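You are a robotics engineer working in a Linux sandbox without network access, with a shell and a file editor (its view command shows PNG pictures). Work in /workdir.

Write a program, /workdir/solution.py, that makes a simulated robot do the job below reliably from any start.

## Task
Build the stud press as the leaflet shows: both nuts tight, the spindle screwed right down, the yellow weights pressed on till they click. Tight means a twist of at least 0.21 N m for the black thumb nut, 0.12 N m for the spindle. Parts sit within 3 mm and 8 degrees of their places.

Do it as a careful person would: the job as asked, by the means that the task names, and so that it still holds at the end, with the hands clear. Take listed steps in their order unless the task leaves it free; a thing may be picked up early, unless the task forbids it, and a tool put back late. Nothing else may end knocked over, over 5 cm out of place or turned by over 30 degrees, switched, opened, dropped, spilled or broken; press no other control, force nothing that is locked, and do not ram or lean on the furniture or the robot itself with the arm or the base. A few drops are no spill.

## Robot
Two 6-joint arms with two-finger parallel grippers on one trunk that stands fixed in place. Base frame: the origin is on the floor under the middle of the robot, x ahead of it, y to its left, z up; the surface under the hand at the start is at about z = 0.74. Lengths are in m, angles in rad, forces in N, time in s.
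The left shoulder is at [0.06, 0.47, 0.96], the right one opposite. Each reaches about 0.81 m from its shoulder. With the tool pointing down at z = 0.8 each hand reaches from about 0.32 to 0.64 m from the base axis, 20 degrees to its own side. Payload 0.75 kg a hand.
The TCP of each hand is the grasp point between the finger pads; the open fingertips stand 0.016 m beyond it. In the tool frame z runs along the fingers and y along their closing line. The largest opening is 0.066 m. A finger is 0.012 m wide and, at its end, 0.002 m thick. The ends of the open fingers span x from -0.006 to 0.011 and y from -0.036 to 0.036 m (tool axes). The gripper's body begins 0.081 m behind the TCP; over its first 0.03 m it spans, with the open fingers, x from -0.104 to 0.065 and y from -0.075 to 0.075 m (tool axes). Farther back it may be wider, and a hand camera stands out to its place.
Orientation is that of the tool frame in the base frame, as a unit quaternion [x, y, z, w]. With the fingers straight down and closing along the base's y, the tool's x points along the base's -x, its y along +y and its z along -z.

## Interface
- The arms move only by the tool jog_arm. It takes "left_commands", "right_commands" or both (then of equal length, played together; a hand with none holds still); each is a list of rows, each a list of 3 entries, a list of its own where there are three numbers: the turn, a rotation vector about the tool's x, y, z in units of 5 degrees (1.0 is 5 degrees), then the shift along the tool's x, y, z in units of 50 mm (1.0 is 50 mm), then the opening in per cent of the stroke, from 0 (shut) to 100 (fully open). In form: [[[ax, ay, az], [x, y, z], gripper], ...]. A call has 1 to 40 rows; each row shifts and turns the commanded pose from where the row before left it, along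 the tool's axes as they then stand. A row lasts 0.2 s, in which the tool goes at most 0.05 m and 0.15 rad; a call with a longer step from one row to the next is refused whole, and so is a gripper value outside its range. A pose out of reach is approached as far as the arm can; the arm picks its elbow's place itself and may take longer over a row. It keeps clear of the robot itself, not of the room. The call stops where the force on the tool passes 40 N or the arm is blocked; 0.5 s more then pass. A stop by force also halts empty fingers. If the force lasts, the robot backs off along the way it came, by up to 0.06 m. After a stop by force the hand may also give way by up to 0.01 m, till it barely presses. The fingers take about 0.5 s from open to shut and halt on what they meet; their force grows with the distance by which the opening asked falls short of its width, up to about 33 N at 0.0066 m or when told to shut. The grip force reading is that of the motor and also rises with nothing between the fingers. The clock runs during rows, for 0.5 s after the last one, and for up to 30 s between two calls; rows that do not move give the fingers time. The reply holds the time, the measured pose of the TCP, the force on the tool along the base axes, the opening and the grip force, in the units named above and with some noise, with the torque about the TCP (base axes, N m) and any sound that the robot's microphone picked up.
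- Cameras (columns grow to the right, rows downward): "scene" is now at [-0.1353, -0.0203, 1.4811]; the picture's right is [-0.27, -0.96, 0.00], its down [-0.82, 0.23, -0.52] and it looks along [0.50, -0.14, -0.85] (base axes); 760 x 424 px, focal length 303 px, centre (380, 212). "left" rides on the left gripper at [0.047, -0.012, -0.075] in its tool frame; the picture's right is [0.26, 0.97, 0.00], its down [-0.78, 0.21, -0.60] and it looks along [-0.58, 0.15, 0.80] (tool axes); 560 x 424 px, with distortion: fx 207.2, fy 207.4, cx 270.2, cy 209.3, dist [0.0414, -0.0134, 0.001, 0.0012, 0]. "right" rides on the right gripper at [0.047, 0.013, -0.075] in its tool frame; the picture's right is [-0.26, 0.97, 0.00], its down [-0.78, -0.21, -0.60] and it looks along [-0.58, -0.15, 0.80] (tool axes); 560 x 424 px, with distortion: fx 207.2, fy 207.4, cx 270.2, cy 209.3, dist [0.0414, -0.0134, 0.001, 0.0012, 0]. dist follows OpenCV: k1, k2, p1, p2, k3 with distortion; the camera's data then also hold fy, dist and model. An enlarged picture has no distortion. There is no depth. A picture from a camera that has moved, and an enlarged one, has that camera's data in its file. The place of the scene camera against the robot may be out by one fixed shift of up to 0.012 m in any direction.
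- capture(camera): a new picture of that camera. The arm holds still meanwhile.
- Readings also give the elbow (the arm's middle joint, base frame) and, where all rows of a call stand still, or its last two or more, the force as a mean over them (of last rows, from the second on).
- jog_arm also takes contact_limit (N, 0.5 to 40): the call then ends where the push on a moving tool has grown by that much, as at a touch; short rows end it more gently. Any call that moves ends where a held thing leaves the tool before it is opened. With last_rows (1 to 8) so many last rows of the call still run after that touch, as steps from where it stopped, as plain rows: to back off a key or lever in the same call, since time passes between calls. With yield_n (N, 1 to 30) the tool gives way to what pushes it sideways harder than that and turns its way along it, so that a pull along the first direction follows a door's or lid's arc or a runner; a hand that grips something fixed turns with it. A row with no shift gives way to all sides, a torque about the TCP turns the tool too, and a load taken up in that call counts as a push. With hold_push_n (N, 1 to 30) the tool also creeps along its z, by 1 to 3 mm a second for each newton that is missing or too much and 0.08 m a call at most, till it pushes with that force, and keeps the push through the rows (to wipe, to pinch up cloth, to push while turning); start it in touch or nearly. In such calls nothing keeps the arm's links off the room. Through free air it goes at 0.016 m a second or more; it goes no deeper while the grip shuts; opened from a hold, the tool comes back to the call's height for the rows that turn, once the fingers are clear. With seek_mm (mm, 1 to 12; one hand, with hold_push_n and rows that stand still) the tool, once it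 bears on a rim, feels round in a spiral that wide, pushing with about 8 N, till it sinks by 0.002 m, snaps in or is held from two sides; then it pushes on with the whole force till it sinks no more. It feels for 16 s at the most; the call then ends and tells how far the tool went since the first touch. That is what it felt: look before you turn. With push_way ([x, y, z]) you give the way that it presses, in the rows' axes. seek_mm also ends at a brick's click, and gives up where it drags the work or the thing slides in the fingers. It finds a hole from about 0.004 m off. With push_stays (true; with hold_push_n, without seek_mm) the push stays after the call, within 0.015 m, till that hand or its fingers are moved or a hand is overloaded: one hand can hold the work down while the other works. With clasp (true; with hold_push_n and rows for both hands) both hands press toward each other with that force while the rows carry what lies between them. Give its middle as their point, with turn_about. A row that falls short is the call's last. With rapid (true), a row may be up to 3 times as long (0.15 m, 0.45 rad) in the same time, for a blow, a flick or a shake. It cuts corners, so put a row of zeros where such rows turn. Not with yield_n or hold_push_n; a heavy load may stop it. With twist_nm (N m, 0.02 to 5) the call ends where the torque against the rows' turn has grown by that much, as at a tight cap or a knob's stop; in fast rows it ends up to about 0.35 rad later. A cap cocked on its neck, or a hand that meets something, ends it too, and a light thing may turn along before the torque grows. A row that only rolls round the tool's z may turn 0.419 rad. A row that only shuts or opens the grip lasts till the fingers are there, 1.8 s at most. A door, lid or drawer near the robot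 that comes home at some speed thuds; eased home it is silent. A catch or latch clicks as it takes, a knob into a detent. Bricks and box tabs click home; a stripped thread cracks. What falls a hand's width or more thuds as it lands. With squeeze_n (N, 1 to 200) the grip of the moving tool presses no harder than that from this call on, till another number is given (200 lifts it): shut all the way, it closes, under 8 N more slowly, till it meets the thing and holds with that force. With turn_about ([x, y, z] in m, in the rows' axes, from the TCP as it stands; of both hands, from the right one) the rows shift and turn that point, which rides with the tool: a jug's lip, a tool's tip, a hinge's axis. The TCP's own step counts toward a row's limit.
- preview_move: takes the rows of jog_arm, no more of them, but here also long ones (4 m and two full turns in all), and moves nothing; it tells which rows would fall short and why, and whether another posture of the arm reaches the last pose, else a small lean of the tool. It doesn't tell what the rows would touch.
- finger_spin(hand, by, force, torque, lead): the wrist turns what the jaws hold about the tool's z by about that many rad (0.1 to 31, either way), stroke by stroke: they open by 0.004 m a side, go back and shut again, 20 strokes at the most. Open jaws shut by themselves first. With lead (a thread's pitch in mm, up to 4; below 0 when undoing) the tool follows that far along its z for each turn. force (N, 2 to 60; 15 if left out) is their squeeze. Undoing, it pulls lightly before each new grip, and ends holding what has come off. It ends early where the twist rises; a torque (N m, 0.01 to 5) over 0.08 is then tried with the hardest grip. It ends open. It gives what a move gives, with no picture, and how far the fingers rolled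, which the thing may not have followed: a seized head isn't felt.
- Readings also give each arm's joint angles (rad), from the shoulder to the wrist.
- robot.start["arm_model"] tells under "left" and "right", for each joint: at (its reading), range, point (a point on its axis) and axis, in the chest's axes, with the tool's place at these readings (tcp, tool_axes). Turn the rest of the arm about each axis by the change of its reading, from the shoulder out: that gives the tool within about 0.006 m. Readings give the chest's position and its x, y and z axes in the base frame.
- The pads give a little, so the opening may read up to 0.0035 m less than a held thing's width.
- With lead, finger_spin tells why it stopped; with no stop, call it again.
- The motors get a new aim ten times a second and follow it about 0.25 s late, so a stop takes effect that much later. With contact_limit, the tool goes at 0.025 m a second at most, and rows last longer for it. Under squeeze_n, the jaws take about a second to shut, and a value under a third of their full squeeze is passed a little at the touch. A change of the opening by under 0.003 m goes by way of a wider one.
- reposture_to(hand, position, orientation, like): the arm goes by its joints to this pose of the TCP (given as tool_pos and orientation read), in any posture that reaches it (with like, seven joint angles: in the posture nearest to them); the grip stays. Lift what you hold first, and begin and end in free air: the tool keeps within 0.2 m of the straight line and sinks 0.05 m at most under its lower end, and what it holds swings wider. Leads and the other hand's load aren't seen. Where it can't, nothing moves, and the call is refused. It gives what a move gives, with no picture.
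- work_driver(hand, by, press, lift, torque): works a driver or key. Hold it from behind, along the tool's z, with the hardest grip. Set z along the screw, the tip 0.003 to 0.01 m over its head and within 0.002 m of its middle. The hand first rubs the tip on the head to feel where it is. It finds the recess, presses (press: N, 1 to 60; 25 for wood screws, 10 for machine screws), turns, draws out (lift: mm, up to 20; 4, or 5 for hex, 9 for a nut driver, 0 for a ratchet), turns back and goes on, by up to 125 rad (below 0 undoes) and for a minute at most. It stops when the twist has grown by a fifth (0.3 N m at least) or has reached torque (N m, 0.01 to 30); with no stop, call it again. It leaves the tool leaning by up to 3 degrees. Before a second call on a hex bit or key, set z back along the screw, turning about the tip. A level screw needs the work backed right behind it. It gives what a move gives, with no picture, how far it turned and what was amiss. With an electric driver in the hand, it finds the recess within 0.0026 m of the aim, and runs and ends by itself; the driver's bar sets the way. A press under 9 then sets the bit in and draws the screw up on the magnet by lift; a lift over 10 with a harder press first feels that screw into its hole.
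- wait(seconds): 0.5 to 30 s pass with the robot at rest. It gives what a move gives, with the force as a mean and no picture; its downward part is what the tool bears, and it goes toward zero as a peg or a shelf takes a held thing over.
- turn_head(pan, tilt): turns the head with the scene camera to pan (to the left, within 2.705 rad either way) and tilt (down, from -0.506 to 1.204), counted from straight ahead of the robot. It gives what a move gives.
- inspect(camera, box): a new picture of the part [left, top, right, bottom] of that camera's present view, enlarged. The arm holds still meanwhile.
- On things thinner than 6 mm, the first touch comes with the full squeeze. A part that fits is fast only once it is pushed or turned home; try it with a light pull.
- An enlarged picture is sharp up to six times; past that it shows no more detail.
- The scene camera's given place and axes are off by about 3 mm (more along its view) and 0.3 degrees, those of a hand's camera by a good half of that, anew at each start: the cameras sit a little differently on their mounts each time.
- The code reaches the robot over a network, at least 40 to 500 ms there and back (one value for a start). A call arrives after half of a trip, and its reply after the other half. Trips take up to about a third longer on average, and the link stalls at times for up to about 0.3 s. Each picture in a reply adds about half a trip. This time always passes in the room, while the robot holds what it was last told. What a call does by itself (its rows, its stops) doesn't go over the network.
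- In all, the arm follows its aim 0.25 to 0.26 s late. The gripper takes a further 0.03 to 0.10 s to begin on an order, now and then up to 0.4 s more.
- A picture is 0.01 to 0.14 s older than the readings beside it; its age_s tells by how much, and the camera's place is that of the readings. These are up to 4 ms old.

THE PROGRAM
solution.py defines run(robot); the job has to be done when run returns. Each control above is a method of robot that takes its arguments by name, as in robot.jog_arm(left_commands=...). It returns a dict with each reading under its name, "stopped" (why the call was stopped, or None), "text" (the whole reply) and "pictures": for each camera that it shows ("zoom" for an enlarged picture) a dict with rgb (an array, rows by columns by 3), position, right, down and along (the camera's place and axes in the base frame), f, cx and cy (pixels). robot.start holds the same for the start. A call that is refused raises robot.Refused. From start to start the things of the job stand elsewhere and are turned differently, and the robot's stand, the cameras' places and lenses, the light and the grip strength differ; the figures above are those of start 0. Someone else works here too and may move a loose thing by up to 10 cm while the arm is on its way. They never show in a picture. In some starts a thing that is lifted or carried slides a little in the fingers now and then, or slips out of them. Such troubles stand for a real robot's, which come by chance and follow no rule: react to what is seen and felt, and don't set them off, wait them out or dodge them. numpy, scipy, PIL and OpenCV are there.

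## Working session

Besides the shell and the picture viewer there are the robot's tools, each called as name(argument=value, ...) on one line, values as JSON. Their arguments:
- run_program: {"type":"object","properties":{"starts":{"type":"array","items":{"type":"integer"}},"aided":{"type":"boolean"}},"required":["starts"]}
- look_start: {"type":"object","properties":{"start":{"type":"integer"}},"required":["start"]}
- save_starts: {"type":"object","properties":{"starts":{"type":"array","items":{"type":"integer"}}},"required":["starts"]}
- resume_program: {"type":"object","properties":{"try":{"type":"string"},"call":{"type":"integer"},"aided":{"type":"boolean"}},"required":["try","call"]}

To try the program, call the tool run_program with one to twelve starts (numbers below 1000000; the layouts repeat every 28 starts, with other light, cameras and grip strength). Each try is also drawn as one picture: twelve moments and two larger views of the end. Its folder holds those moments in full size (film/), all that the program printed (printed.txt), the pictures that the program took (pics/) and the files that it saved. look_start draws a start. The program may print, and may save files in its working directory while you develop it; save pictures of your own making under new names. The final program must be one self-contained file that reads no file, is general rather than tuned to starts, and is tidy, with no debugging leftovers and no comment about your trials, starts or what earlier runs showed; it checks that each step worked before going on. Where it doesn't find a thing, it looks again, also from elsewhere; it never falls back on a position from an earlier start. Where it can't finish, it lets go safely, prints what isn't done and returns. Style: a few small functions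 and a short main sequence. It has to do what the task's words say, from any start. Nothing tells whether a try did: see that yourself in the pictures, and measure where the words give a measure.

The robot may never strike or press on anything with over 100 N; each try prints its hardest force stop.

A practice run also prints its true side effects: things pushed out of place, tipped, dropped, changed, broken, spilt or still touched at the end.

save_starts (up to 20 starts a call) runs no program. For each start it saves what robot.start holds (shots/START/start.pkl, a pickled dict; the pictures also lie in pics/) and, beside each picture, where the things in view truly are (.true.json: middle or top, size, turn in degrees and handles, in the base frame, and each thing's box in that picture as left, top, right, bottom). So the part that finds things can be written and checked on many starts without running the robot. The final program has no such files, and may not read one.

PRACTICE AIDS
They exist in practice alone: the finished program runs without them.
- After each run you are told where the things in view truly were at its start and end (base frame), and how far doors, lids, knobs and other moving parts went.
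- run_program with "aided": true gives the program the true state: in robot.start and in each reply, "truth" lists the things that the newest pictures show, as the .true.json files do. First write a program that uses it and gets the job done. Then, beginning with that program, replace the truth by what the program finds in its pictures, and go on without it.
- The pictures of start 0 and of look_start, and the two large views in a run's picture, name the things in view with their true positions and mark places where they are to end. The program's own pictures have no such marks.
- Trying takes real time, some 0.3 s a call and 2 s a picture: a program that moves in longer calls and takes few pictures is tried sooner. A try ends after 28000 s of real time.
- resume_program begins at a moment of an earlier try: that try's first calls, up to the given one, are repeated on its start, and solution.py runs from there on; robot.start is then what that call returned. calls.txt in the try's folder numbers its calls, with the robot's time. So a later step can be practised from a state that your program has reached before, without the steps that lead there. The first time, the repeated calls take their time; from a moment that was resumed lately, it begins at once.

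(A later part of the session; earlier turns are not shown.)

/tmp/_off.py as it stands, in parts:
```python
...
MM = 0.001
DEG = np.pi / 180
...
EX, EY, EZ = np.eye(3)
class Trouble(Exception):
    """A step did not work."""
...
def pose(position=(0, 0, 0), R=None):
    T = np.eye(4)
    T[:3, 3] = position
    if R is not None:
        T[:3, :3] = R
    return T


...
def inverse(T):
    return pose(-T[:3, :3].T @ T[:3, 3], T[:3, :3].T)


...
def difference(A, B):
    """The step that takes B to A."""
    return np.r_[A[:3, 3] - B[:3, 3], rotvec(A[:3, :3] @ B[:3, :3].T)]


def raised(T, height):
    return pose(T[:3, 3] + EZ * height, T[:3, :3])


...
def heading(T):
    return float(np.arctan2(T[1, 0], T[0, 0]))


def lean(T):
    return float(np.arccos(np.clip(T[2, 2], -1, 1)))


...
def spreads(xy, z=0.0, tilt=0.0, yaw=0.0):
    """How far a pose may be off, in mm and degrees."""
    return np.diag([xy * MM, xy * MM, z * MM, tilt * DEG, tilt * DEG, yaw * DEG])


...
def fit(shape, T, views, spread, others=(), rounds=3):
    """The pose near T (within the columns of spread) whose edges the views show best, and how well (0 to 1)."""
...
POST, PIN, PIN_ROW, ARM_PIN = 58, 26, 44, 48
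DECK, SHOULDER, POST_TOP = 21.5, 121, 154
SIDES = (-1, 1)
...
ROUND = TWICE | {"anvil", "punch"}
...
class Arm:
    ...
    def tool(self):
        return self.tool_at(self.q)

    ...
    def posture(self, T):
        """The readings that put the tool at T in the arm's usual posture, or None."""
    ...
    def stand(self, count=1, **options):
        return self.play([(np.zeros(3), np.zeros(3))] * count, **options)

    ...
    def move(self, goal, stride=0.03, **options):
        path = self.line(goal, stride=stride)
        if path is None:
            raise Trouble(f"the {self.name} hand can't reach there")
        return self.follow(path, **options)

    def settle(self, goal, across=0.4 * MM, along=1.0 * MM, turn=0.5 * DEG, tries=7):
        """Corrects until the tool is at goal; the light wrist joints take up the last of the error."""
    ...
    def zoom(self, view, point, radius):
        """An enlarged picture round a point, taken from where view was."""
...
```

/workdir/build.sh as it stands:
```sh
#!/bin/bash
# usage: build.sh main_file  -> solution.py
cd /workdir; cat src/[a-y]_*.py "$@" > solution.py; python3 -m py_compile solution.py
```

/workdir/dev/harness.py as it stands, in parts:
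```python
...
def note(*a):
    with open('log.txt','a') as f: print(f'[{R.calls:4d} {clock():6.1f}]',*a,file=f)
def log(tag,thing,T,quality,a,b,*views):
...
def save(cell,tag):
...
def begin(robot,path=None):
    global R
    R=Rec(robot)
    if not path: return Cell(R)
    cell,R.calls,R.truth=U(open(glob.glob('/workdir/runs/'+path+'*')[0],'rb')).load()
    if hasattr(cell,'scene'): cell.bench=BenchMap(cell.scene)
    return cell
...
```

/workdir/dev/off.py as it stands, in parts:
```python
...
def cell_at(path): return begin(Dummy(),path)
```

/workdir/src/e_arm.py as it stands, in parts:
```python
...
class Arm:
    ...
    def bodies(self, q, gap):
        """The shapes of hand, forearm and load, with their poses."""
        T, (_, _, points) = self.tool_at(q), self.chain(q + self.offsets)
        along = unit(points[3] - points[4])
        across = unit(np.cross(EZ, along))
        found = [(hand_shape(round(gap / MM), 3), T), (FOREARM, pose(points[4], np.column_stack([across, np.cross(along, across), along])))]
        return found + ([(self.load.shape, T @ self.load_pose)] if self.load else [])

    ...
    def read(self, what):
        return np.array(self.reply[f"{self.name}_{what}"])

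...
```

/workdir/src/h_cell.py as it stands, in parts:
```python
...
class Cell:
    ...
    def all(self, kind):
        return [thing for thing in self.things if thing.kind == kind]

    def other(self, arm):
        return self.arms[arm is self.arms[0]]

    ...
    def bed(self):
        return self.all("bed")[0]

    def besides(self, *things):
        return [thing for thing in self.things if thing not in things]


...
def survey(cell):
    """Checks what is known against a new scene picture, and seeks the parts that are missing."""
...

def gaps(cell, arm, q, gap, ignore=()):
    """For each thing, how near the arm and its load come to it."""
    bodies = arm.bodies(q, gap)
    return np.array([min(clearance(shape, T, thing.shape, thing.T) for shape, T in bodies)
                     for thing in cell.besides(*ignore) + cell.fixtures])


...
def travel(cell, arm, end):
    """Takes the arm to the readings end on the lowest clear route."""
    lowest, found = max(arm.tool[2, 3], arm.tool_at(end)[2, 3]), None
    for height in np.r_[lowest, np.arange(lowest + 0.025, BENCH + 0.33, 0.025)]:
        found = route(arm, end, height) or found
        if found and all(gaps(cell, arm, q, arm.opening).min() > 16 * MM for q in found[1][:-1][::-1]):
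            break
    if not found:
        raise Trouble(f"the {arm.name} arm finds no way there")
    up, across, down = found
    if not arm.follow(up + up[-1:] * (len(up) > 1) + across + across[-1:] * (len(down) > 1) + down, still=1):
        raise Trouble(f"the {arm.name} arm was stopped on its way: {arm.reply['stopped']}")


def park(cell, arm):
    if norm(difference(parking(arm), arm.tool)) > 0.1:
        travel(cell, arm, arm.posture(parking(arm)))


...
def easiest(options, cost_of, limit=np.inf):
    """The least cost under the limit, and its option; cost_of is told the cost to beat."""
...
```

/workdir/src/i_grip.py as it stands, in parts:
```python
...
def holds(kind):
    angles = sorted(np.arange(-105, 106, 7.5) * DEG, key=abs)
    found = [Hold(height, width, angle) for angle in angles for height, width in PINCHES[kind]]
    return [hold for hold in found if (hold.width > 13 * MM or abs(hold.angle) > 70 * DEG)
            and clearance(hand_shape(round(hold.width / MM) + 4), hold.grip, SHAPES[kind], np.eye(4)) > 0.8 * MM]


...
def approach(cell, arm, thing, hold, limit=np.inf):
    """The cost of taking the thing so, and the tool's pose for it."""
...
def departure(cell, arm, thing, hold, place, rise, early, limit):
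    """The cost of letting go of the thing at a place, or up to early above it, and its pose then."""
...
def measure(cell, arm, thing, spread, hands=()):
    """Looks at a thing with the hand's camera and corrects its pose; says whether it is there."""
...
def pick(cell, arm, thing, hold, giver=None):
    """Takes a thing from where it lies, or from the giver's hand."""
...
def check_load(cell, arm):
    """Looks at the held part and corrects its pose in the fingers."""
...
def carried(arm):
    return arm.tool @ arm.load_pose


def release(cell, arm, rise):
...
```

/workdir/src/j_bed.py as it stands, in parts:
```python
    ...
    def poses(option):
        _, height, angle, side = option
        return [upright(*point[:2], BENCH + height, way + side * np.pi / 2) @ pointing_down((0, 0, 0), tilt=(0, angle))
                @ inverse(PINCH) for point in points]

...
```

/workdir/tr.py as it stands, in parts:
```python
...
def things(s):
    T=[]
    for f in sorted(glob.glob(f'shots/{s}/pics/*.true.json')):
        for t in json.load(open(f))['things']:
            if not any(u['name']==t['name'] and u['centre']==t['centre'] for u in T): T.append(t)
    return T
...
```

```bash
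cd /workdir && cat src/i_grip.py src/j_bed.py; cat dev/harness.py dev/rec.py dev/off.py dev/x5.py dev/x6.py dev/mont.py
```

```text
# ---------------------------------------------------------------- picking up and setting down

PINCH = pose(np.array([3.5, 0, TIP - 3]) * MM)
PINCHES = {  # the height (mm) at which the fingers pinch each part, and its width there
    "anvil": [(18, 24)], "fence": [(8, 18)], "spring": [(34, 26)], "bush": [(10, 20)], "ram plate": [(6.5, 37.7)],
    "punch": [(39, 22), (17, 12)], "cross bar": [(7.5, 31.8)], "washer": [(3.2, 22)], "nut": [(7.5, 27.6)],
    "spindle": [(63, 21.5), (33, 12)], "weight": [(9.5, 29.8)]}
HOVER = 0.05


class Hold:
    """A way to hold a part: the tool's pose in the part's axes, leant from the part's axis by angle."""

    def __init__(self, height, width, angle):
        self.width, self.angle = width * MM, angle
        self.grip = pointing_down(EZ * height * MM, tilt=(0, angle)) @ inverse(PINCH)
        self.opening = self.width + 13 * MM


@lru_cache(maxsize=None)
def holds(kind):
    angles = sorted(np.arange(-105, 106, 7.5) * DEG, key=abs)
    found = [Hold(height, width, angle) for angle in angles for height, width in PINCHES[kind]]
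    return [hold for hold in found if (hold.width > 13 * MM or abs(hold.angle) > 70 * DEG)
            and clearance(hand_shape(round(hold.width / MM) + 4), hold.grip, SHAPES[kind], np.eye(4)) > 0.8 * MM]


def turns(kind, T, free):
    """T, and T turned about the part's axis in the ways that make no difference."""
    return [T @ turned(EZ, angle) for angle in (np.arange(0, 360, 15) * DEG if free or kind in ROUND else (0, np.pi))]


def approach(cell, arm, thing, hold, limit=np.inf):
    """The cost of taking the thing so, and the tool's pose for it."""
    poses = [T @ hold.grip for T in turns(thing.kind, thing.T, hold.width < 13 * MM)]
    poses = [T for T in poses if abs(T[2, 1]) < 0.4]
    if thing.kind == "spindle":
        poses = [T for T in poses if clearance(hand_shape(round(hold.opening / MM)), T, thing.shape, thing.T) > 3 * MM]

    def cost_of(T, limit):
        penalty = (np.arccos(np.clip(-T[2, 2], -1, 1)) / (25 * DEG)) ** 2
        return penalty + strain(cell, arm, T, hold.opening, -HOVER * T[:3, 2], [thing], limit - penalty)

    return easiest(poses, cost_of, limit)


def departure(cell, arm, thing, hold, place, rise, early, limit):
    """The cost of letting go of the thing at a place, or up to early above it, and its pose then."""
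    def cost_of(option, limit):
        T, height = option
        penalty = height / 0.012
        return penalty + strain(cell, arm, raised(T, height) @ hold.grip, hold.width + 8 * MM, EZ * (rise - height), [thing], limit - penalty)

    heights = np.linspace(0, early, 1 + min(4, int(early / (2 * MM))))
    cost, found = easiest([(T, h) for h in heights for T in turns(thing.kind, place, thing.kind == "spindle")], cost_of, limit)
    return cost, found and raised(*found)


def measure(cell, arm, thing, spread, hands=()):
    """Looks at a thing with the hand's camera and corrects its pose; says whether it is there."""
    view = arm.look(cell.bench)
    close = arm.zoom(view, thing.middle, thing.shape.radius + abs(spread[:3]).max())
    others = cell.besides(thing)
    hiding = [(other.shape, other.T) for other in others] + [(hand.shape, hand.tool) for hand in hands]
    T, quality = fit(thing.shape, thing.T, [view, close], spread, hiding)
    share, free = coverage(thing.kind, T, view, others)
    log("measure", thing, T, quality, share, free, view, close)
    if quality < 0.22 or share < 0.3 * free:
        return False
    thing.T = T
    return True


def pick(cell, arm, thing, hold, giver=None):
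    """Takes a thing from where it lies, or from the giver's hand."""
    hands = [giver] if giver else []
    grip = inverse(thing.T) @ approach(cell, arm, thing, hold)[1]
    if not giver:
        park(cell, cell.other(arm))
    arm.opening = hold.opening
    travel(cell, arm, arm.posture(thing.T @ grip @ pose(-EZ * HOVER)))
    for distance, size in ((HOVER, 5), (0, 1.5)):
        if not distance:
            arm.move(thing.T @ grip, stride=0.015, still=1)
        if not measure(cell, arm, thing, spreads(size, size, size, size) if giver else slack(thing.kind, thing.T, size), hands):
            raise Trouble(f"the {thing.kind} isn't where it was")
    arm.settle(thing.T @ grip, 0.9 * MM, 1.2 * MM, 1.2 * DEG, 4)
    arm.grip(0)
    arm.stand(2)
    if not -4.5 * MM < arm.gap - hold.width < 2 * MM:
        arm.grip(hold.opening)
        raise Trouble(f"the fingers missed the {thing.kind}")
    measure(cell, arm, thing, spreads(1.5, 0.4, 1.5, 3 * (thing.kind not in ROUND)), hands)
    cell.things.remove(thing)
    arm.load, arm.load_pose, arm.hold = thing, inverse(arm.tool) @ thing.T, hold
    if not giver:
        arm.move(arm.drawn_in(raised(arm.tool, 0.045)), stride=0.012)


def check_load(cell, arm):
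    """Looks at the held part and corrects its pose in the fingers."""
    thing, before = arm.load, arm.load_pose
    if arm.gap < arm.hold.width - 6 * MM:
        arm.load = None
        raise Trouble(f"the {thing.kind} slipped out")
    view = arm.look(cell.bench)
    T = arm.tool @ before
    views = [view, arm.zoom(view, carry(T, thing.shape.middle), thing.shape.radius)]
    axes, lever = arm.tool[:3, :3].T, T[:3, 3] - carry(arm.tool, PINCH[:3, 3])
    spread = np.column_stack([np.r_[axis * size * MM, 0, 0, 0] for axis, size in zip(axes, (2, 0.3, 2))]
                             + [np.r_[np.cross(axis, lever), axis] * size * DEG for axis, size in zip(axes, (0.7, 4, 0.7))])
    T, quality = fit(thing.shape, T, views, spread)
    log("load", thing, T, quality, difference(inverse(arm.tool) @ T, before), 0, *views)
    arm.load_pose = inverse(arm.tool) @ T


def tool_for(arm, T):
    """The tool's pose that puts its load at T."""
    return T @ inverse(arm.load_pose)


def carried(arm):
    return arm.tool @ arm.load_pose


def release(cell, arm, rise):
    thing = arm.load
    thing.T, arm.load = carried(arm), None
    cell.things.append(thing)
    arm.grip(arm.gap + 9 * MM)
    arm.stand(1)
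    arm.move(raised(arm.tool, rise), stride=0.012)
    return thing


def set_down(cell, arm, wish, keep_out=()):
    """Stands the load on the free spot of the bench for which wish(points) is least."""
    thing, hold = arm.load, arm.hold
    check_load(cell, arm)
    spots = np.mgrid[0.2:0.66:0.02, -0.46:0.46:0.02, BENCH:1].reshape(3, -1).T
    spots = spots[inset(cell.table, spots) > 0.045]
    costs = wish(spots)

    def cost_of(option, limit):
        k, place = option
        if costs[k] >= limit or inset(cell.table, carry(place, thing.shape.corners)).min() < 0.015:
            return np.inf
        room = np.array([clearance(thing.shape, place, other.shape, other.T) for other in cell.things + list(keep_out)])
        if room.min() < 0.02:
            return np.inf
        return costs[k] + strain(cell, arm, tool_for(arm, place), hold.opening, EZ * HOVER, (), limit - costs[k])

    load, arm.load = arm.load, None
    places = [(k, upright(*spots[k], yaw)) for k in np.argsort(costs)[:150] for yaw in np.arange(0, 360, 30) * DEG]
    cost, found = easiest(places, cost_of)
    arm.load = load
    if not found:
        raise Trouble(f"there is no free spot for the {thing.kind}")
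    place = found[1]
    travel(cell, arm, arm.posture(tool_for(arm, raised(place, 0.03))))
    check_load(cell, arm)
    arm.move(tool_for(arm, raised(place, 0.003)), stride=0.01, still=1)
    arm.settle(tool_for(arm, raised(place, 0.002)), 3 * MM, 1.5 * MM, 1 * DEG, 3)
    arm.move(raised(arm.tool, -(carried(arm)[2, 3] - BENCH) - 1 * MM), still=1)
    release(cell, arm, HOVER)
    thing.T = upright(*thing.T[:2, 3], BENCH, heading(thing.T))
    if not measure(cell, arm, thing, slack(thing.kind, thing.T, 4)):
        raise Trouble(f"the {thing.kind} didn't stay where it was set down")


def reach_of(arm, points):
    return np.linalg.norm((points - arm.points[1])[..., :2], axis=-1)


def shift(cell, thing, wish, keep_out=()):
    """Moves a part to a better spot on the bench; wish(arm, points) rates the spots."""
    options = [(arm, hold) for hold in holds(thing.kind) if abs(hold.angle) < 50 * DEG for arm in cell.arms]
    cost, found = easiest(options, lambda option, limit: approach(cell, option[0], thing, option[1], limit)[0])
    if not found:
        raise Trouble(f"neither hand can take the {thing.kind}")
    arm, hold = found
    pick(cell, arm, thing, hold)
    set_down(cell, arm, lambda spots: wish(arm, spots), keep_out)

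# ---------------------------------------------------------------- drawing the bed within reach

def towed(posts, lead, goals):
    """Where both posts end when one is drawn straight to each goal and the other trails it."""
    length, pull = 2 * POST * MM, goals - posts[lead]
    way, start = np.arctan2(pull[:, 1], pull[:, 0]), np.arctan2(*(posts[lead] - posts[1 - lead])[1::-1])
    end = way + 2 * np.arctan(np.tan(wrapped(start - way) / 2) * np.exp(-np.linalg.norm(pull, axis=1) / length))
    trailing = goals - length * np.column_stack([np.cos(end), np.sin(end), 0 * end])
    return np.stack([goals, trailing][::1 - 2 * lead], 1)


def bed_at(posts):
    return upright(*posts.mean(0), np.arctan2(*(posts[1] - posts[0])[1::-1]))


def posts_of(T):
    return carry(T, np.outer(SIDES, EX * POST * MM))


def misplacement(cell, posts):
    """By how much beds with these posts are out of the arms' reach, over the bench's edge or too near to things."""
    middle, along = posts.mean(-2), unit(posts[:, 1] - posts[:, 0])
    low, high = SHAPES["bed"].low, SHAPES["bed"].high
    rim = np.stack([middle + along * x + np.cross(EZ, along) * y
                    for x in np.linspace(low[0], high[0], 5) for y in np.linspace(low[1], high[1], 3)], 1)
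    left, right = cell.arms
    excess = [reach_of(left, middle) - 0.552, reach_of(right, middle) - 0.548, 0.5 * (reach_of(right, posts).max(1) - 0.555),
              -0.004 - inset(cell.table, rim).min(1), 0.215 - rim[..., 0].min(1)]
    for thing in cell.all("block") + cell.all("rest"):
        excess.append(0.03 - thing.shape.distances(carry(inverse(thing.T), rim.reshape(-1, 3))).reshape(rim.shape[:2]).min(1))
    return np.logaddexp(0, np.array(excess) / (3 * MM)).sum(0) * 3 * MM


def tows(cell):
    """The tows worth trying, best first: the post that leads, and the bed's poses along the way."""
    posts, found = posts_of(cell.bed.T), []
    goals = np.mgrid[0.22:0.46:0.008, -0.17:0.17:0.008, BENCH:1].reshape(3, -1).T
    for lead in (0, 1):
        pull = goals - posts[lead]
        pushed = np.maximum(pull @ unit(posts[1 - lead] - posts[lead]), 0)
        costs = misplacement(cell, towed(posts, lead, goals)) + 0.02 * np.linalg.norm(pull, axis=1) + 0.15 * pushed
        for k in peaks(1 - costs, goals, 0.03, 8):
            found.append((costs[k], lead, [bed_at(p) for p in towed(posts, lead, np.linspace(posts[lead] + 1e-6, goals[k], 8))]))
    return [(lead, track) for cost, lead, track in sorted(found, key=lambda item: item[0])]


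def tow_grip(cell, lead, track, ignore):
    """The arm and its poses at the start and the end of a tow, with the fingers closing along the pull."""
    bed, start = cell.bed, cell.bed.T
    points = [posts_of(T)[lead] for T in track]
    way = np.arctan2(*(points[-1] - points[0])[1::-1])

    def poses(option):
        _, height, angle, side = option
        return [upright(*point[:2], BENCH + height, way + side * np.pi / 2) @ pointing_down((0, 0, 0), tilt=(0, angle))
                @ inverse(PINCH) for point in points]

    def cost_of(option, limit):
        cost = (option[2] / (40 * DEG)) ** 2 + option[1] / 0.05
        for k in (0, 7, 2, 4):
            bed.T, T = track[k], poses(option)[k]
            if cost < limit:
                cost += strain(cell, option[0], T, 0.05, EZ * (0.175 - option[1]), ignore, limit - cost)
        bed.T = start
        return cost

    _, found = easiest(itertools.product(cell.arms, (0.085, 0.06), np.array([0, 15, -15, 30, -30, 42, -42, 52, -52]) * DEG, SIDES), cost_of)
    return found and (found[0], poses(found)[0], poses(found)[-1], 0.175 - found[1])


def tow(cell, arm, start, end, rise):
    park(cell, cell.other(arm))
    arm.opening = 0.05
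    travel(cell, arm, arm.posture(raised(start, rise)))
    arm.look(cell.bench)
    arm.move(start, stride=0.015, still=1)
    arm.settle(start, 1.5 * MM, 3 * MM, 2 * DEG, 3)
    arm.grip(0)
    arm.stand(2)
    for _ in range(4):
        if norm(difference(end, arm.tool)[:2]) < 3 * MM or arm.gap < 8 * MM or not arm.move(end, stride=0.007, still=2):
            break
        rep(arm, "tow")
    arm.play([(np.zeros(3), arm.tool[:3, :3].T @ unit(start[:3, 3] - end[:3, 3]) * 0.005)] * 2)
    arm.grip(0.05)
    arm.move(arm.drawn_in(raised(arm.tool, rise)), stride=0.015)


def draw_bed_near(cell):
    """Tows the bed by its posts to where both hands can work on it, after clearing its way."""
    for _ in range(14):
        now = misplacement(cell, posts_of(cell.bed.T)[None])[0]
        note("misplaced", now / MM, cell.bed.T[:3, 3] / MM, heading(cell.bed.T) / DEG)
        if now < 9 * MM:
            return
        for lead, track in tows(cell):
            swept = [Thing("bed", T) for T in track]
            blocking = [thing for thing in cell.besides(cell.bed)
                        if min(clearance(thing.shape, thing.T, bed.shape, bed.T) for bed in swept[1:]) < 0.015]
            grip = all(thing.kind in PINCHES for thing in blocking) and tow_grip(cell, lead, track, blocking)
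            if grip:
                break
        else:
            raise Trouble("the bed can't be drawn within reach")
        note("tow", lead, track[-1][:3, 3] / MM, heading(track[-1]) / DEG, misplacement(cell, posts_of(track[-1])[None]) / MM, [t.kind for t in blocking], grip[0].name)
        if blocking:
            thing = max(blocking, key=lambda thing: thing.middle[2])
            shift(cell, thing, lambda arm, spots: ((reach_of(arm, spots) - 0.38) / 0.1) ** 2
                  + np.linalg.norm(spots - thing.middle, axis=1) / 0.15, swept)
        else:
            tow(cell, *grip)
            cell.bed.T = track[-1]
            survey(cell)


import sys,os,time,pickle,glob,io; sys.path.insert(0,'/workdir/dev')
from rec import Rec
np.set_printoptions(precision=2,suppress=True,linewidth=170)
R=None; LOGN=[0]
def clock(): return R.clock if R else 0
def note(*a):
    with open('log.txt','a') as f: print(f'[{R.calls:4d} {clock():6.1f}]',*a,file=f)
def log(tag,thing,T,quality,a,b,*views):
    from mont import mont
    LOGN[0]+=1; name=f'v{R.calls:04d}_{tag}_{thing.kind.replace(" ","")}'
    d=difference(T,thing.T) if tag!='load' else a
    note(tag,thing.kind,T[:3,3]/MM,'lean %.1f'%(lean(T)/DEG),'d',d[:3]/MM,d[3:]/DEG,'q %.2f'%quality,'' if tag=='load' else 'c %.2f/%.2f'%(a,b))
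    ims=[]
    for v in views:
        im=v.rgb.copy()
        for x,y in v.project(thing.shape.outline(T,v)[0])[::2]: cv2.circle(im,(int(x*16),int(y*16)),14,(255,0,255),-1,cv2.LINE_AA,4)
        ims.append(im)
    mont(ims,name+'.jpg',2)
class P(pickle.Pickler):
    def persistent_id(s,o):
        if isinstance(o,type) and o.__module__==Cell.__module__: return ('g',o.__name__)
        if isinstance(o,Rec): return ('r',)
        if isinstance(o,Shape):
            for k,v in SHAPES.items():
                if v is o: return ('s',k)
class U(pickle.Unpickler):
    def persistent_load(s,p): return globals()[p[1]] if p[0]=='g' else R if p[0]=='r' else SHAPES[p[1]]
def _state(o):
    return {k:v for k,v in o.__dict__.items() if k not in('tone','green','light','reply','bench')}
def save(cell,tag):
    import copyreg
    class PP(P):
        def reducer_override(s,o):
            if type(o).__module__==Cell.__module__ and not isinstance(o,type): return (_new,(type(o),),_state(o))
            return NotImplemented
        def persistent_id(s,o):
            if o is _new: return ('g','_new')
            return P.persistent_id(s,o)
    with open(f'state_{R.calls:04d}_{tag}.pkl','wb') as f: PP(f).dump((cell,R.calls,R.truth))
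    note('saved',tag)
def _new(c): return c.__new__(c)
def begin(robot,path=None):
    global R
    R=Rec(robot)
    if not path: return Cell(R)
    cell,R.calls,R.truth=U(open(glob.glob('/workdir/runs/'+path+'*')[0],'rb')).load()
    if hasattr(cell,'scene'): cell.bench=BenchMap(cell.scene)
    return cell
def rep(a,tag): note(tag,a.name,a.tool[:3,3]/MM,'F',a.read('force'),'T',np.round(a.read('torque')*1000),'gap %.1f'%(a.gap/MM),a.reply['stopped'])
import numpy as np
class Rec:
    """counts calls, keeps the latest truth"""
    def __init__(s,robot): s._r=robot; s.start=robot.start; s.Refused=robot.Refused; s.calls=0; s.clock=0; s.truth={}; s._t(robot.start)
    def _t(s,r):
        s.clock=r.get('clock',s.clock)
        for t in r.get('truth',[]):
            L=s.truth.setdefault(t['name'],[])
            L[:]=[u for u in L if np.hypot(*(np.array(u['centre'])-t['centre'])[:2])>0.012]+[t]
    def __getattr__(s,n):
        if n.startswith('__'): raise AttributeError(n)
        def f(**k):
            r=getattr(s._r,n)(**k); s.calls+=1; s._t(r); s.last=r; return r
        return f
"""offline: load a saved cell"""
import sys,os; sys.path.insert(0,'/workdir'); sys.path.insert(0,'/workdir/dev')
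import glob
_src=''.join(open(f).read() for f in sorted(glob.glob('/workdir/src/[a-y]_*.py'))+['/workdir/dev/harness.py'])
open('/tmp/_off.py','w').write(_src)
exec(compile(_src,'/tmp/_off.py','exec'),globals())
from mont import mont
class Dummy: start={}; Refused=Exception
def note(*a): print(*a)
def cell_at(path): return begin(Dummy(),path)
def run(robot):
    cell=begin(robot); t0=time.process_time()
    learn_bench(cell); note('cal',time.process_time()-t0); survey(cell); note('survey',time.process_time()-t0)
    for t in cell.things: note(t.kind,t.middle/MM,round(heading(t.T)/DEG),round(lean(t.T)/DEG))
    save(cell,'survey')
    import resource; note(resource.getrusage(0).ru_maxrss/1e3,'MB')
def run(robot):
    s=os.getcwd().split('start')[-1]
    cell=begin(robot,f'015_start{s}/state_')
    try: draw_bed_near(cell)
    except Trouble as e: note('TROUBLE',e); raise
    save(cell,'bed')
import sys,cv2,numpy as np
def mont(ims,out,cols=2,scale=1.0,labels=None):
    ims=[cv2.imread(i) if isinstance(i,str) else np.ascontiguousarray(i[...,::-1]) for i in ims]
    if labels:
        for m,l in zip(ims,labels): cv2.putText(m,str(l),(4,18),0,0.6,(0,255,255),2)
    h=max(i.shape[0] for i in ims); w=max(i.shape[1] for i in ims)
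    rows=(len(ims)+cols-1)//cols
    W=np.zeros((h*rows,w*cols,3),np.uint8)
    for k,m in enumerate(ims): W[k//cols*h:k//cols*h+m.shape[0],k%cols*w:k%cols*w+m.shape[1]]=m
    if scale!=1: W=cv2.resize(W,None,fx=scale,fy=scale,interpolation=cv2.INTER_AREA)
    cv2.imwrite(out,W)
if __name__=='__main__':
    mont(sys.argv[3:],'/workdir/pics/m.png',int(sys.argv[1]),float(sys.argv[2]),[s.split('/')[-1][:-4] for s in sys.argv[3:]])
```

View /workdir/start0/pics/000_scene.png

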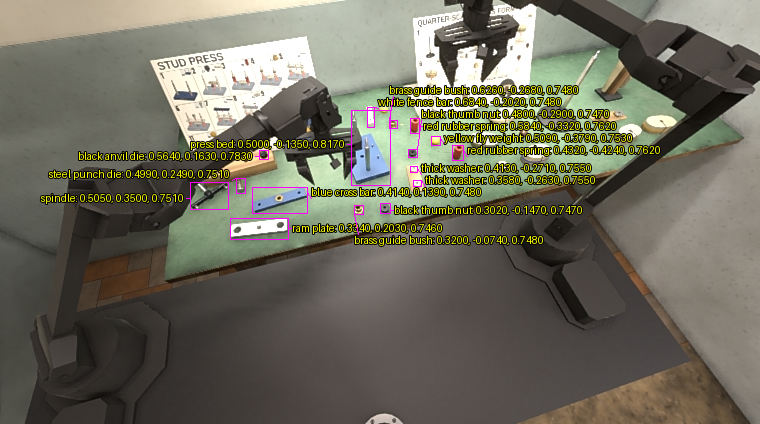

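```bash
cd /workdir && ls pics | head -50; ls runs | tail -20; cat runs/016_start13/log.txt; cat py; cat dev/lib.py
```

```text
f0.png
f1.png
f10.png
f11.png
f12.png
f13.png
f2.png
f3.png
f4.png
f5.png
f6.png
f7.png
f8.png
f9.png
leaf0.png
leaf1.png
m.png
m0.png
m7.png
o.png
o1.png
o2.png
sheet.png
007_start10
007_start3
007_start31
008_start10
008_start13
008_start2
008_start3
009_start13
009_start2
010_start13
011_start10
011_start13
012_start13
013_start13
014_start13
015_start0
015_start13
015_start3
015_start6
016_start13
[  42   80.8] misplaced 90.5778668865584 [396.35  15.97 740.  ] 113.10357035710308
[  42   80.8] tow 1 [316.51   0.96 740.  ] 167.00482423123117 [2.55] ['fence'] left
[  45   88.5] measure fence [267.14  93.44 740.  ] lean 0.0 d [ 0.44 -0.19  0.  ] [0.   0.   0.06] q 0.68 c 0.93/1.00
[  48   91.3] measure fence [267.    93.32 740.  ] lean 0.0 d [-0.14 -0.12  0.  ] [0.   0.   0.04] q 0.62 c 0.91/1.00
[  56   98.6] measure fence [267.44  93.47 739.95] lean 0.3 d [ 0.44  0.15 -0.05] [-0.23  0.25 -0.16] q 0.70 c 0.51/0.93
[  59  101.2] load fence [266.85  94.03 783.47] lean 0.6 d [-0.02 -0.06  0.07] [ 0.17 -0.09  0.05] q 0.66 
[  62  107.8] load fence [281.44 141.55 771.37] lean 0.6 d [ 0.04  0.02 -0.03] [-0.03 -0.04 -0.05] q 0.67 
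[  70  116.5] measure fence [279.68 141.23 740.  ] lean 0.0 d [-0.3  -0.26  0.  ] [0.   0.   0.12] q 0.67 c 0.92/1.00
[  70  116.5] misplaced 90.5778668865584 [396.35  15.97 740.  ] 113.10357035710308
[  70  116.5] tow 1 [316.51   0.96 740.  ] 167.00482423123117 [2.55] [] left
[  76  132.4] tow left [287.59  24.11 836.88] F [ 6.3  8.1 -2. ] T [ -80.  240. -110.] gap 13.8 None
[  77  134.6] tow left [280.48  19.82 837.13] F [12.3  3.5 -2.8] T [  0. -10.  80.] gap 13.8 None
[  78  136.5] tow left [260.04   9.57 837.57] F [14.8  3.6 -0.6] T [-30.  20.  20.] gap 13.8 None
[  88  146.1] misplaced 2.546907670550848 [316.51   0.96 740.  ] 167.00482423123117
[  88  146.1] saved bed
#!/bin/bash
cd /workdir; PYTHONPATH=/workdir/dev:$PYTHONPATH exec python3 "$@"
import sys,glob,pickle,time; sys.path.insert(0,'/workdir/dev'); sys.path.insert(0,'/workdir')
import numpy as np
np.set_printoptions(precision=2,suppress=True,linewidth=170)
_src=''.join(open(f).read() for f in sorted(glob.glob('/workdir/src/[a-y]_*.py')))
open('/tmp/_core.py','w').write(_src)
exec(compile(_src,'/tmp/_core.py','exec'),globals())
from mont import mont
def asview(d):
    v=View.__new__(View); v.__dict__.update(d); return v
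def rect(v,T,w,h,s,grid=10):
    """plane z=0 of T, w x h mm, s px/mm"""
    xs=(np.arange(int(w*s))-w*s/2)/s*MM; ys=-(np.arange(int(h*s))-h*s/2)/s*MM
    X,Y=np.meshgrid(xs,ys); P=carry(T,np.dstack([X,Y,0*X]))
    im=sample(v.rgb,v.project(P),cv2.INTER_CUBIC).copy()
    im=(255*(im/255.)**0.7).astype(np.uint8)
    if grid:
        for x in range(-int(w/2/grid)*grid,int(w/2)+1,grid):
            for y in range(-int(h/2/grid)*grid,int(h/2)+1,grid):
                cv2.drawMarker(im,(int(w*s/2+x*s),int(h*s/2-y*s)),(255,0,0) if x and y else (255,255,0),cv2.MARKER_CROSS,5,1)
    return im
def draw(v,items,others=(),zoom=2,crop=None,pad=25):
    """items: (shape,T)"""
    im=cv2.resize((255*(v.rgb/255.)**0.75).astype(np.uint8),None,fx=zoom,fy=zoom,interpolation=cv2.INTER_CUBIC); P=[]
    for s,T in items:
        p=(v.project(s.outline(T,v,others)[0])+.5)*zoom-.5; P.append(p)
        for x,y in p: cv2.circle(im,(int(x*16),int(y*16)),12,(255,0,255),-1,cv2.LINE_AA,4)
    P=np.vstack(P)
    if crop and len(P):
        c=(P.min(0)+P.max(0))/2; h=max(((P.max(0)-P.min(0))/2+pad)/np.array(crop))*np.array(crop)
        k=crop[0]/(2*h[0]); im=cv2.warpAffine(im,np.array([[k,0,crop[0]/2-k*c[0]],[0,k,crop[1]/2-k*c[1]]]),crop,flags=cv2.INTER_AREA)
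    return im
```

View /workdir/pics/leaf0.png

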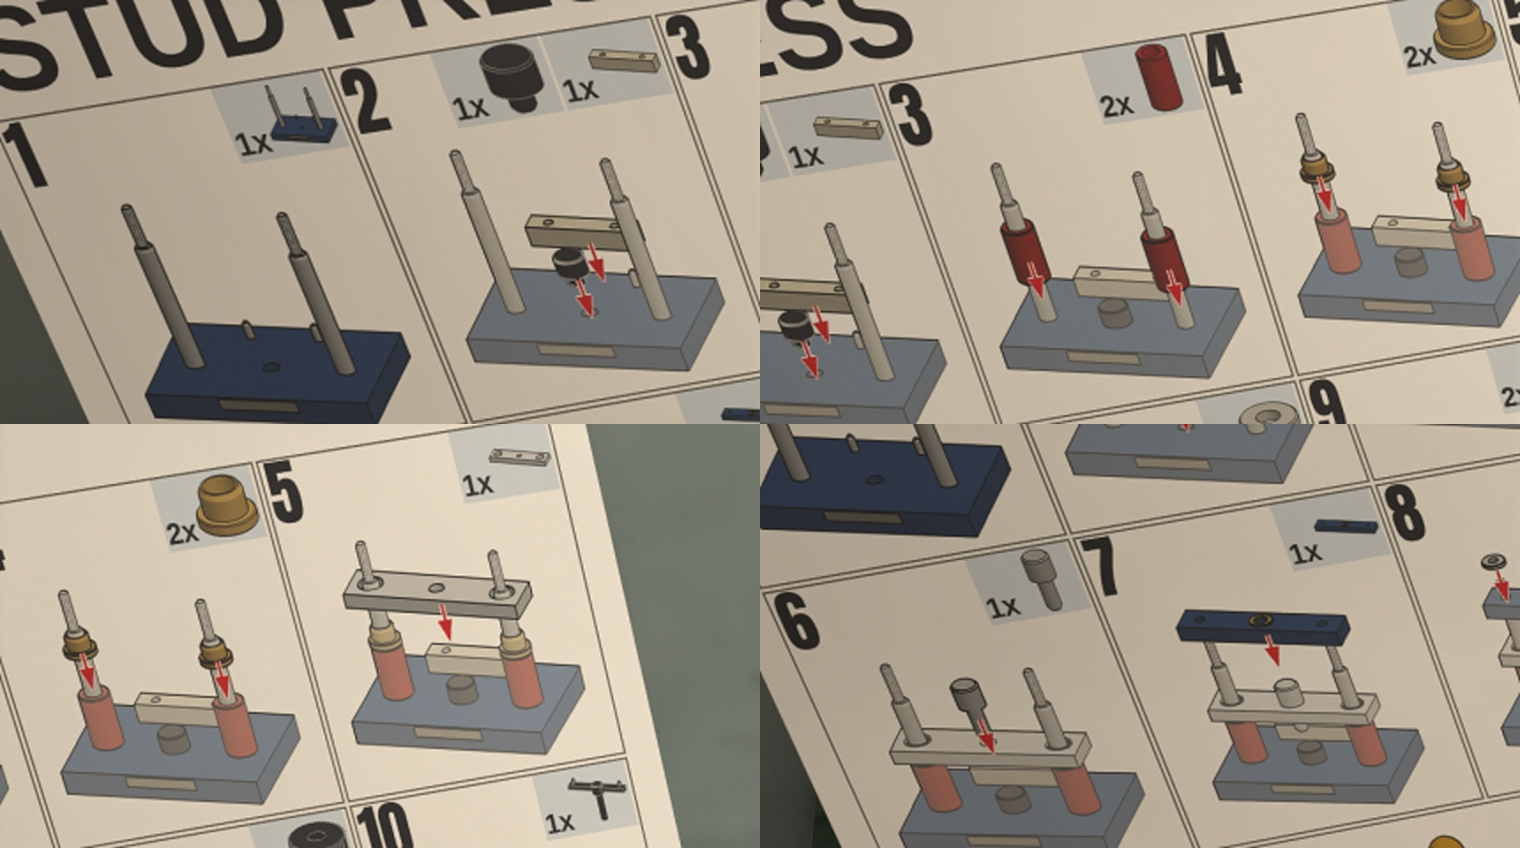

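View /workdir/pics/leaf1.png

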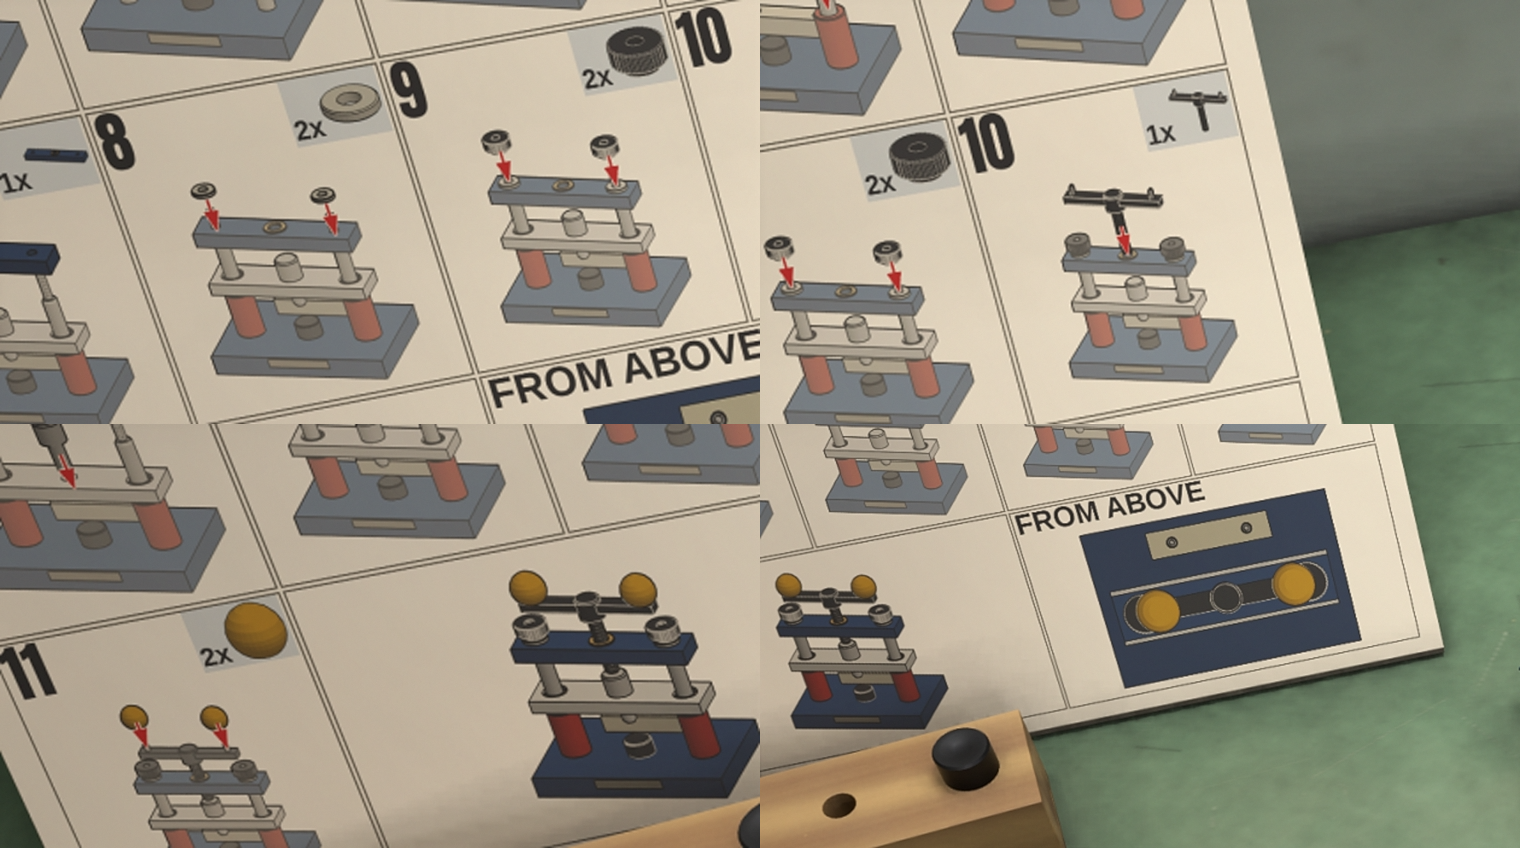

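```bash
cd /workdir && python3 - <<'E'
import re
def sub(f,a,b):
    s=open(f).read(); assert a in s,(f,a); open(f,'w').write(s.replace(a,b))
sub('src/e_arm.py','''        """The shapes of hand, forearm and load, with their poses."""''','''        """The shapes of hand, forearm and load, with their poses."""''')
sub('src/h_cell.py','''def gaps(cell, arm, q, gap, ignore=()):
    """For each thing, how near the arm and its load come to it."""
    bodies = arm.bodies(q, gap)
''','''def gaps(cell, arm, q, gap, ignore=(), loaded=False):
    """For each thing, how near the arm comes to it."""
    bodies = arm.bodies(q, gap)[:2 + loaded]
''')
sub('src/h_cell.py','''gaps(cell, arm, q, arm.opening).min()''','''gaps(cell, arm, q, max(arm.opening, arm.gap), loaded=True).min()''')
sub('src/i_grip.py','''    load, arm.load = arm.load, None
    places''','''    places''')
sub('src/i_grip.py','''    arm.load = load
''','')
sub('src/j_bed.py','''            cell.bed.T = track[-1]
''','''            cell.things.remove(cell.bed)
''')
sub('src/i_grip.py','''    arm.load_pose = inverse(arm.tool) @ T


def tool_for''','''    arm.load_pose = inverse(arm.tool) @ T
    return view


def tool_for''')
E
cat > src/k_fit.py <<'E'

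# ---------------------------------------------------------------- fitting the parts

class Step:
    """A part's seat on its base, the heights over it at which it meets a rim, and how far it may drop (mm)."""

    def __init__(self, kind, base, seat, gates, early=0):
        self.kind, self.base, self.seat = kind, base, pose(np.array(seat) * MM)
        self.gates, self.early = np.array(gates) * MM, early * MM

    def place(self, cell):
        return cell.all(self.base)[0].T @ self.seat


def on_posts(kind, height, gates, early=0):
    return [Step(kind, "bed", (side * POST, 0, height), gates, early) for side in SIDES]


STEPS = [Step("anvil", "bed", (0, 0, 10.5), [11]), Step("fence", "bed", (0, PIN_ROW, DECK), [12], 3),
         *on_posts("spring", DECK, [132.5, 99.5], 28), *on_posts("bush", 66.5, [87.5, 54.5], 3),
         Step("ram plate", "bed", (0, 0, 71), [83, 50, 12.5], 5), Step("punch", "ram plate", (0, 0, -18), [30]),
         Step("cross bar", "bed", (0, 0, SHOULDER), [33]), *on_posts("washer", 135, [19], 3),
         *on_posts("nut", 139, [15]), Step("spindle", "cross bar", (0, 0, -18), [34]),
         *[Step("weight", "spindle", (side * ARM_PIN, 0, 71), [11.5]) for side in SIDES]]
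ABOVE = 0.012


def leaving(cell, arm, thing, hold, step, limit=np.inf):
    return departure(cell, arm, thing, hold, step.place(cell), step.gates[0] + ABOVE, step.early, limit)


def plan(cell, step):
    """The arm, the part and the hold that do a step most easily, or None."""
    def cost_of(option, limit):
        arm, thing, hold = option
        cost = approach(cell, arm, thing, hold, limit)[0]
        return cost + leaving(cell, arm, thing, hold, step, limit - cost)[0] if cost < limit else np.inf

    loose = [thing for thing in cell.all(step.kind) if not thing.fitted]
    return easiest([(arm, thing, hold) for hold in holds(step.kind) for thing in loose for arm in cell.arms
                    if hold.width > 13 * MM and abs(hold.angle) < 55 * DEG], cost_of)[1]
E
cat > /tmp/t.py <<'E'
from off import *
cell=cell_at('016_start13/state_0088')
for t in cell.things: print(t.kind,t.middle/MM,round(heading(t.T)/DEG),round(lean(t.T)/DEG))
for step in STEPS:
    t0=time.time(); p=plan(cell,step)
    if p:
        arm,thing,hold=p
        c,T=leaving(cell,arm,thing,hold,step)
        print(step.kind,arm.name,round(hold.angle/DEG),'app %.2f'%approach(cell,arm,thing,hold)[0],'dep %.2f'%c,'early %.1f'%((T[2,3]-step.place(cell)[2,3])/MM),'%.1fs'%(time.time()-t0))
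    else:
        thing=[t for t in cell.all(step.kind) if not t.fitted][0]; print(step.kind,'none','%.1fs'%(time.time()-t0))
    thing.T=step.place(cell); thing.fitted=True
E
./py /tmp/t.py 2>&1 | tail -50
```

```text
bed [315.17  -4.89 817.  ] 167 0
block [480.67 270.6  761.  ] -90 0
cross bar [343.7  284.27 748.  ] 91 0
ram plate [306.5  436.25 746.  ] 174 0
rest [ 271.   -232.79  742.25] 13 0
spring [ 393.92 -258.91  762.5 ] 0 0
spring [ 418.36 -198.33  762.5 ] 0 0
weight [ 541.2  -164.74  752.95] 0 0
weight [ 455.56 -319.81  752.95] 0 0
anvil [481.14 190.82 783.5 ] -90 0
nut [ 436.57 -131.83  747.15] 0 0
nut [ 315.59 -120.86  747.15] 0 0
bush [ 314.21 -297.25  748.5 ] 0 0
bush [ 507.91 -234.28  748.5 ] 0 0
washer [ 243.49 -238.92  755.  ] 13 0
washer [ 297.75 -226.21  755.  ] 13 0
spindle [481.15 331.38 786.1 ] 0 2
punch [421.   231.13 753.  ] -86 86
fence [279.68 141.23 747.85] 180 0
obstacle [769. 284. 865.] 0 0
obstacle [ 772. -509.  865.] 0 0
obstacle [ 508.  -557.   757.5] 0 0
obstacle [ 416.  -442.   757.5] 0 0
obstacle [ 307.  -551.   757.5] 0 0
obstacle [ 298.  -444.   757.5] 0 0
obstacle [ 409.  -583.   757.5] 0 0
anvil left 0 app 0.47 dep 3.02 early 0.0 2.8s
fence left 0 app 0.26 dep 0.27 early 0.0 0.1s
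spring right -30 app 1.59 dep 0.27 early 0.0 5.1s
spring right -30 app 1.67 dep 0.58 early 0.0 3.9s
bush right -7 app 0.18 dep 0.88 early 3.0 2.6s
bush right 7 app 0.20 dep 0.93 early 3.0 2.1s
ram plate left 7 app 1.06 dep 0.28 early 0.0 0.2s
punch left 52 app 2.78 dep 1.42 early 0.0 0.9s
cross bar left 0 app 0.74 dep 0.01 early 0.0 0.1s
washer right 0 app 0.16 dep 1.20 early 3.0 2.7s
washer right 7 app 0.44 dep 1.21 early 3.0 2.1s
nut right 0 app 0.34 dep 0.71 early 0.0 2.0s
nut right 0 app 0.35 dep 0.35 early 0.0 0.9s
spindle left 0 app 0.00 dep 0.08 early 0.0 0.2s
weight right -7 app 0.24 dep 0.15 early 0.0 0.5s
weight right 0 app 0.06 dep 0.03 early 0.0 0.3s
```

```bash
cd /workdir && cat >> src/k_fit.py <<'E'


def relocate(cell, base, T):
    """Corrects the pose of a part of the press; the bed takes all that is on it along."""
    change = T @ inverse(base.T)
    for thing in [base] + [thing for thing in cell.things if thing.fitted and base is cell.bed]:
        thing.T = change @ thing.T


def sight(cell, arm, step):
    """Looks at the load and at the part that it goes onto, and corrects the poses of both."""
    base, view = cell.all(step.base)[0], check_load(cell, arm)
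    close = arm.zoom(view, step.place(cell)[:3, 3] + EZ * step.gates[0], 0.02)
    hiding = [(thing.shape, thing.T) for thing in cell.besides(base)] + [(arm.load.shape, carried(arm))]
    spread = spreads(2.5, 0, 0, 1.5) if base is cell.bed else spreads(2, 1, 0.5, 3)
    T, quality = fit(base.shape, base.T, [view, close], spread, hiding)
    log("base", base, T, quality, 0, 0, view, close)
    if quality < 0.2:
        raise Trouble(f"the {base.kind} isn't where it was")
    relocate(cell, base, T)


def height_over(arm, place):
    return carried(arm)[2, 3] - place[2, 3]


def pass_gate(cell, arm, place, gate):
    """Brings the load over a rim and lowers it through; feels for the hole if it lands on the rim."""
    for attempt in range(3):
        arm.move(tool_for(arm, raised(place, gate + 4 * MM)), stride=0.008, still=1)
        ok = arm.settle(tool_for(arm, raised(place, gate + 2.5 * MM)), 0.5 * MM, 1.5 * MM, 0.8 * DEG, 5)
        track(arm, place, f"over {gate / MM} {ok}")
        arm.move(tool_for(arm, raised(place, gate - 7 * MM)), stride=0.003, still=2)
        track(arm, place, "down")
        if height_over(arm, place) > gate - 3.5 * MM:
            arm.stand(5, hold_push_n=8, seek_mm=3, push_way=list(-arm.tool[2, :3]))
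            track(arm, place, "seek"); note(arm.reply["text"][:300])
        if height_over(arm, place) < gate - 3.5 * MM:
            return
    raise Trouble(f"the {arm.load.kind} doesn't go on")


def insert(cell, arm, step):
    thing = arm.load
    goal = leaving(cell, arm, thing, arm.hold, step)[1]
    on_seat = inverse(step.place(cell)) @ goal
    early, on_seat[2, 3] = on_seat[2, 3], 0
    park(cell, cell.other(arm))
    travel(cell, arm, arm.posture(tool_for(arm, raised(step.place(cell) @ on_seat, step.gates[0] + ABOVE))))
    sight(cell, arm, step)
    place = step.place(cell) @ on_seat
    for gate in step.gates:
        pass_gate(cell, arm, place, gate)
    return place, early


def put_on(cell, arm, step):
    place, early = insert(cell, arm, step)
    arm.move(tool_for(arm, raised(place, early if early else -3 * MM)), stride=0.008, still=2)
    track(arm, place, "seat")
    thing = release(cell, arm, step.gates[0] + ABOVE - early)
    thing.T = place
    if not measure(cell, arm, thing, spreads(1.5, 4, 1, 2 * (thing.kind not in ROUND))):
        raise Trouble("not seen")
    thing.fitted = True
E
cat >> dev/harness.py <<'E'
def track(a,place,tag):
    d=difference(carried(a),place); note(' ',tag,d[:3]/MM,d[3:]/DEG,'F',a.read('force'),'T',np.round(a.read('torque')*1000),'gap %.1f'%(a.gap/MM),a.reply['stopped'] or '')
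E
cat > dev/x7.py <<'E'
def run(robot):
    cell=begin(robot,'016_start13/state_0088')
    cell.things.remove(cell.bed); survey(cell); note(cell.bed.T[:3,3]/MM,heading(cell.bed.T)/DEG)
    for k,step in enumerate(STEPS[:11]):
        arm,thing,hold=plan(cell,step)
        note('STEP',step.kind,arm.name,hold.angle/DEG)
        pick(cell,arm,thing,hold)
        put_on(cell,arm,step)
        save(cell,f's{k}')
E
./build.sh dev/harness.py dev/x7.py
```

```text
(no output)
```

resume_program(try="016_start13", call=88)

```text
start 13: the program ran to its end; ended at 721 s after 360 calls; force stops 0; side effects: none; picture: runs/017_start13/film.png
truly, at the start (base frame, m): press bed middle [0.397, 0.015, 0.817], turned 113.0 degrees; black anvil die middle [0.487, 0.193, 0.783], turned -90.0 degrees; white fence bar middle [0.273, 0.095, 0.748], turned 98.0 degrees; ram plate middle [0.312, 0.439, 0.746], turned -6.0 degrees; steel punch die middle [0.43, 0.234, 0.751], turned -88.0 degrees; blue cross bar middle [0.35, 0.286, 0.748], turned -89.0 degrees; red rubber spring middle [0.401, -0.257, 0.762], turned -158.0 degrees; brass guide bush middle [0.321, -0.296, 0.748], turned -115.0 degrees; thick washer middle [0.251, -0.238, 0.755], turned -77.0 degrees; red rubber spring middle [0.425, -0.197, 0.762], turned 113.0 degrees; brass guide bush middle [0.515, -0.233, 0.748], turned 81.0 degrees; thick washer middle [0.305, -0.225, 0.755], turned -77.0 degrees; black thumb nut middle [0.323, -0.12, 0.747], turned -137.0 degrees; black thumb nut middle [0.444, -0.13, 0.747], turned 48.0 degrees; spindle middle [0.487, 0.333, 0.787], turned 0.0 degrees; yellow fly weight middle [0.463, -0.319, 0.753], turned -62.0 degrees
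truly, at the end (base frame, m): press bed middle [0.316, -0.008, 0.817], turned 166.0 degrees; white fence bar middle [0.307, -0.045, 0.77], turned -14.0 degrees; ram plate middle [0.318, -0.004, 0.818], turned 166.0 degrees; steel punch die middle [0.317, -0.004, 0.819], turned 118.0 degrees; blue cross bar middle [0.317, -0.003, 0.87], turned 167.0 degrees; red rubber spring middle [0.262, 0.011, 0.784], turned -28.0 degrees; thick washer middle [0.262, 0.011, 0.878], turned -104.0 degrees; thick washer middle [0.373, -0.017, 0.878], turned -119.0 degrees; black thumb nut middle [0.323, -0.12, 0.747], turned -137.0 degrees; black thumb nut middle [0.444, -0.13, 0.747], turned 48.0 degrees; spindle middle [0.487, 0.333, 0.787], turned 0.0 degrees; yellow fly weight middle [0.463, -0.319, 0.753], turned -62.0 degrees; yellow fly weight middle [0.549, -0.163, 0.753], turned 127.0 degrees; washer rest middle [0.277, -0.232, 0.748], turned -77.0 degrees; die block middle [0.486, 0.273, 0.761], turned -90.0 degrees
```

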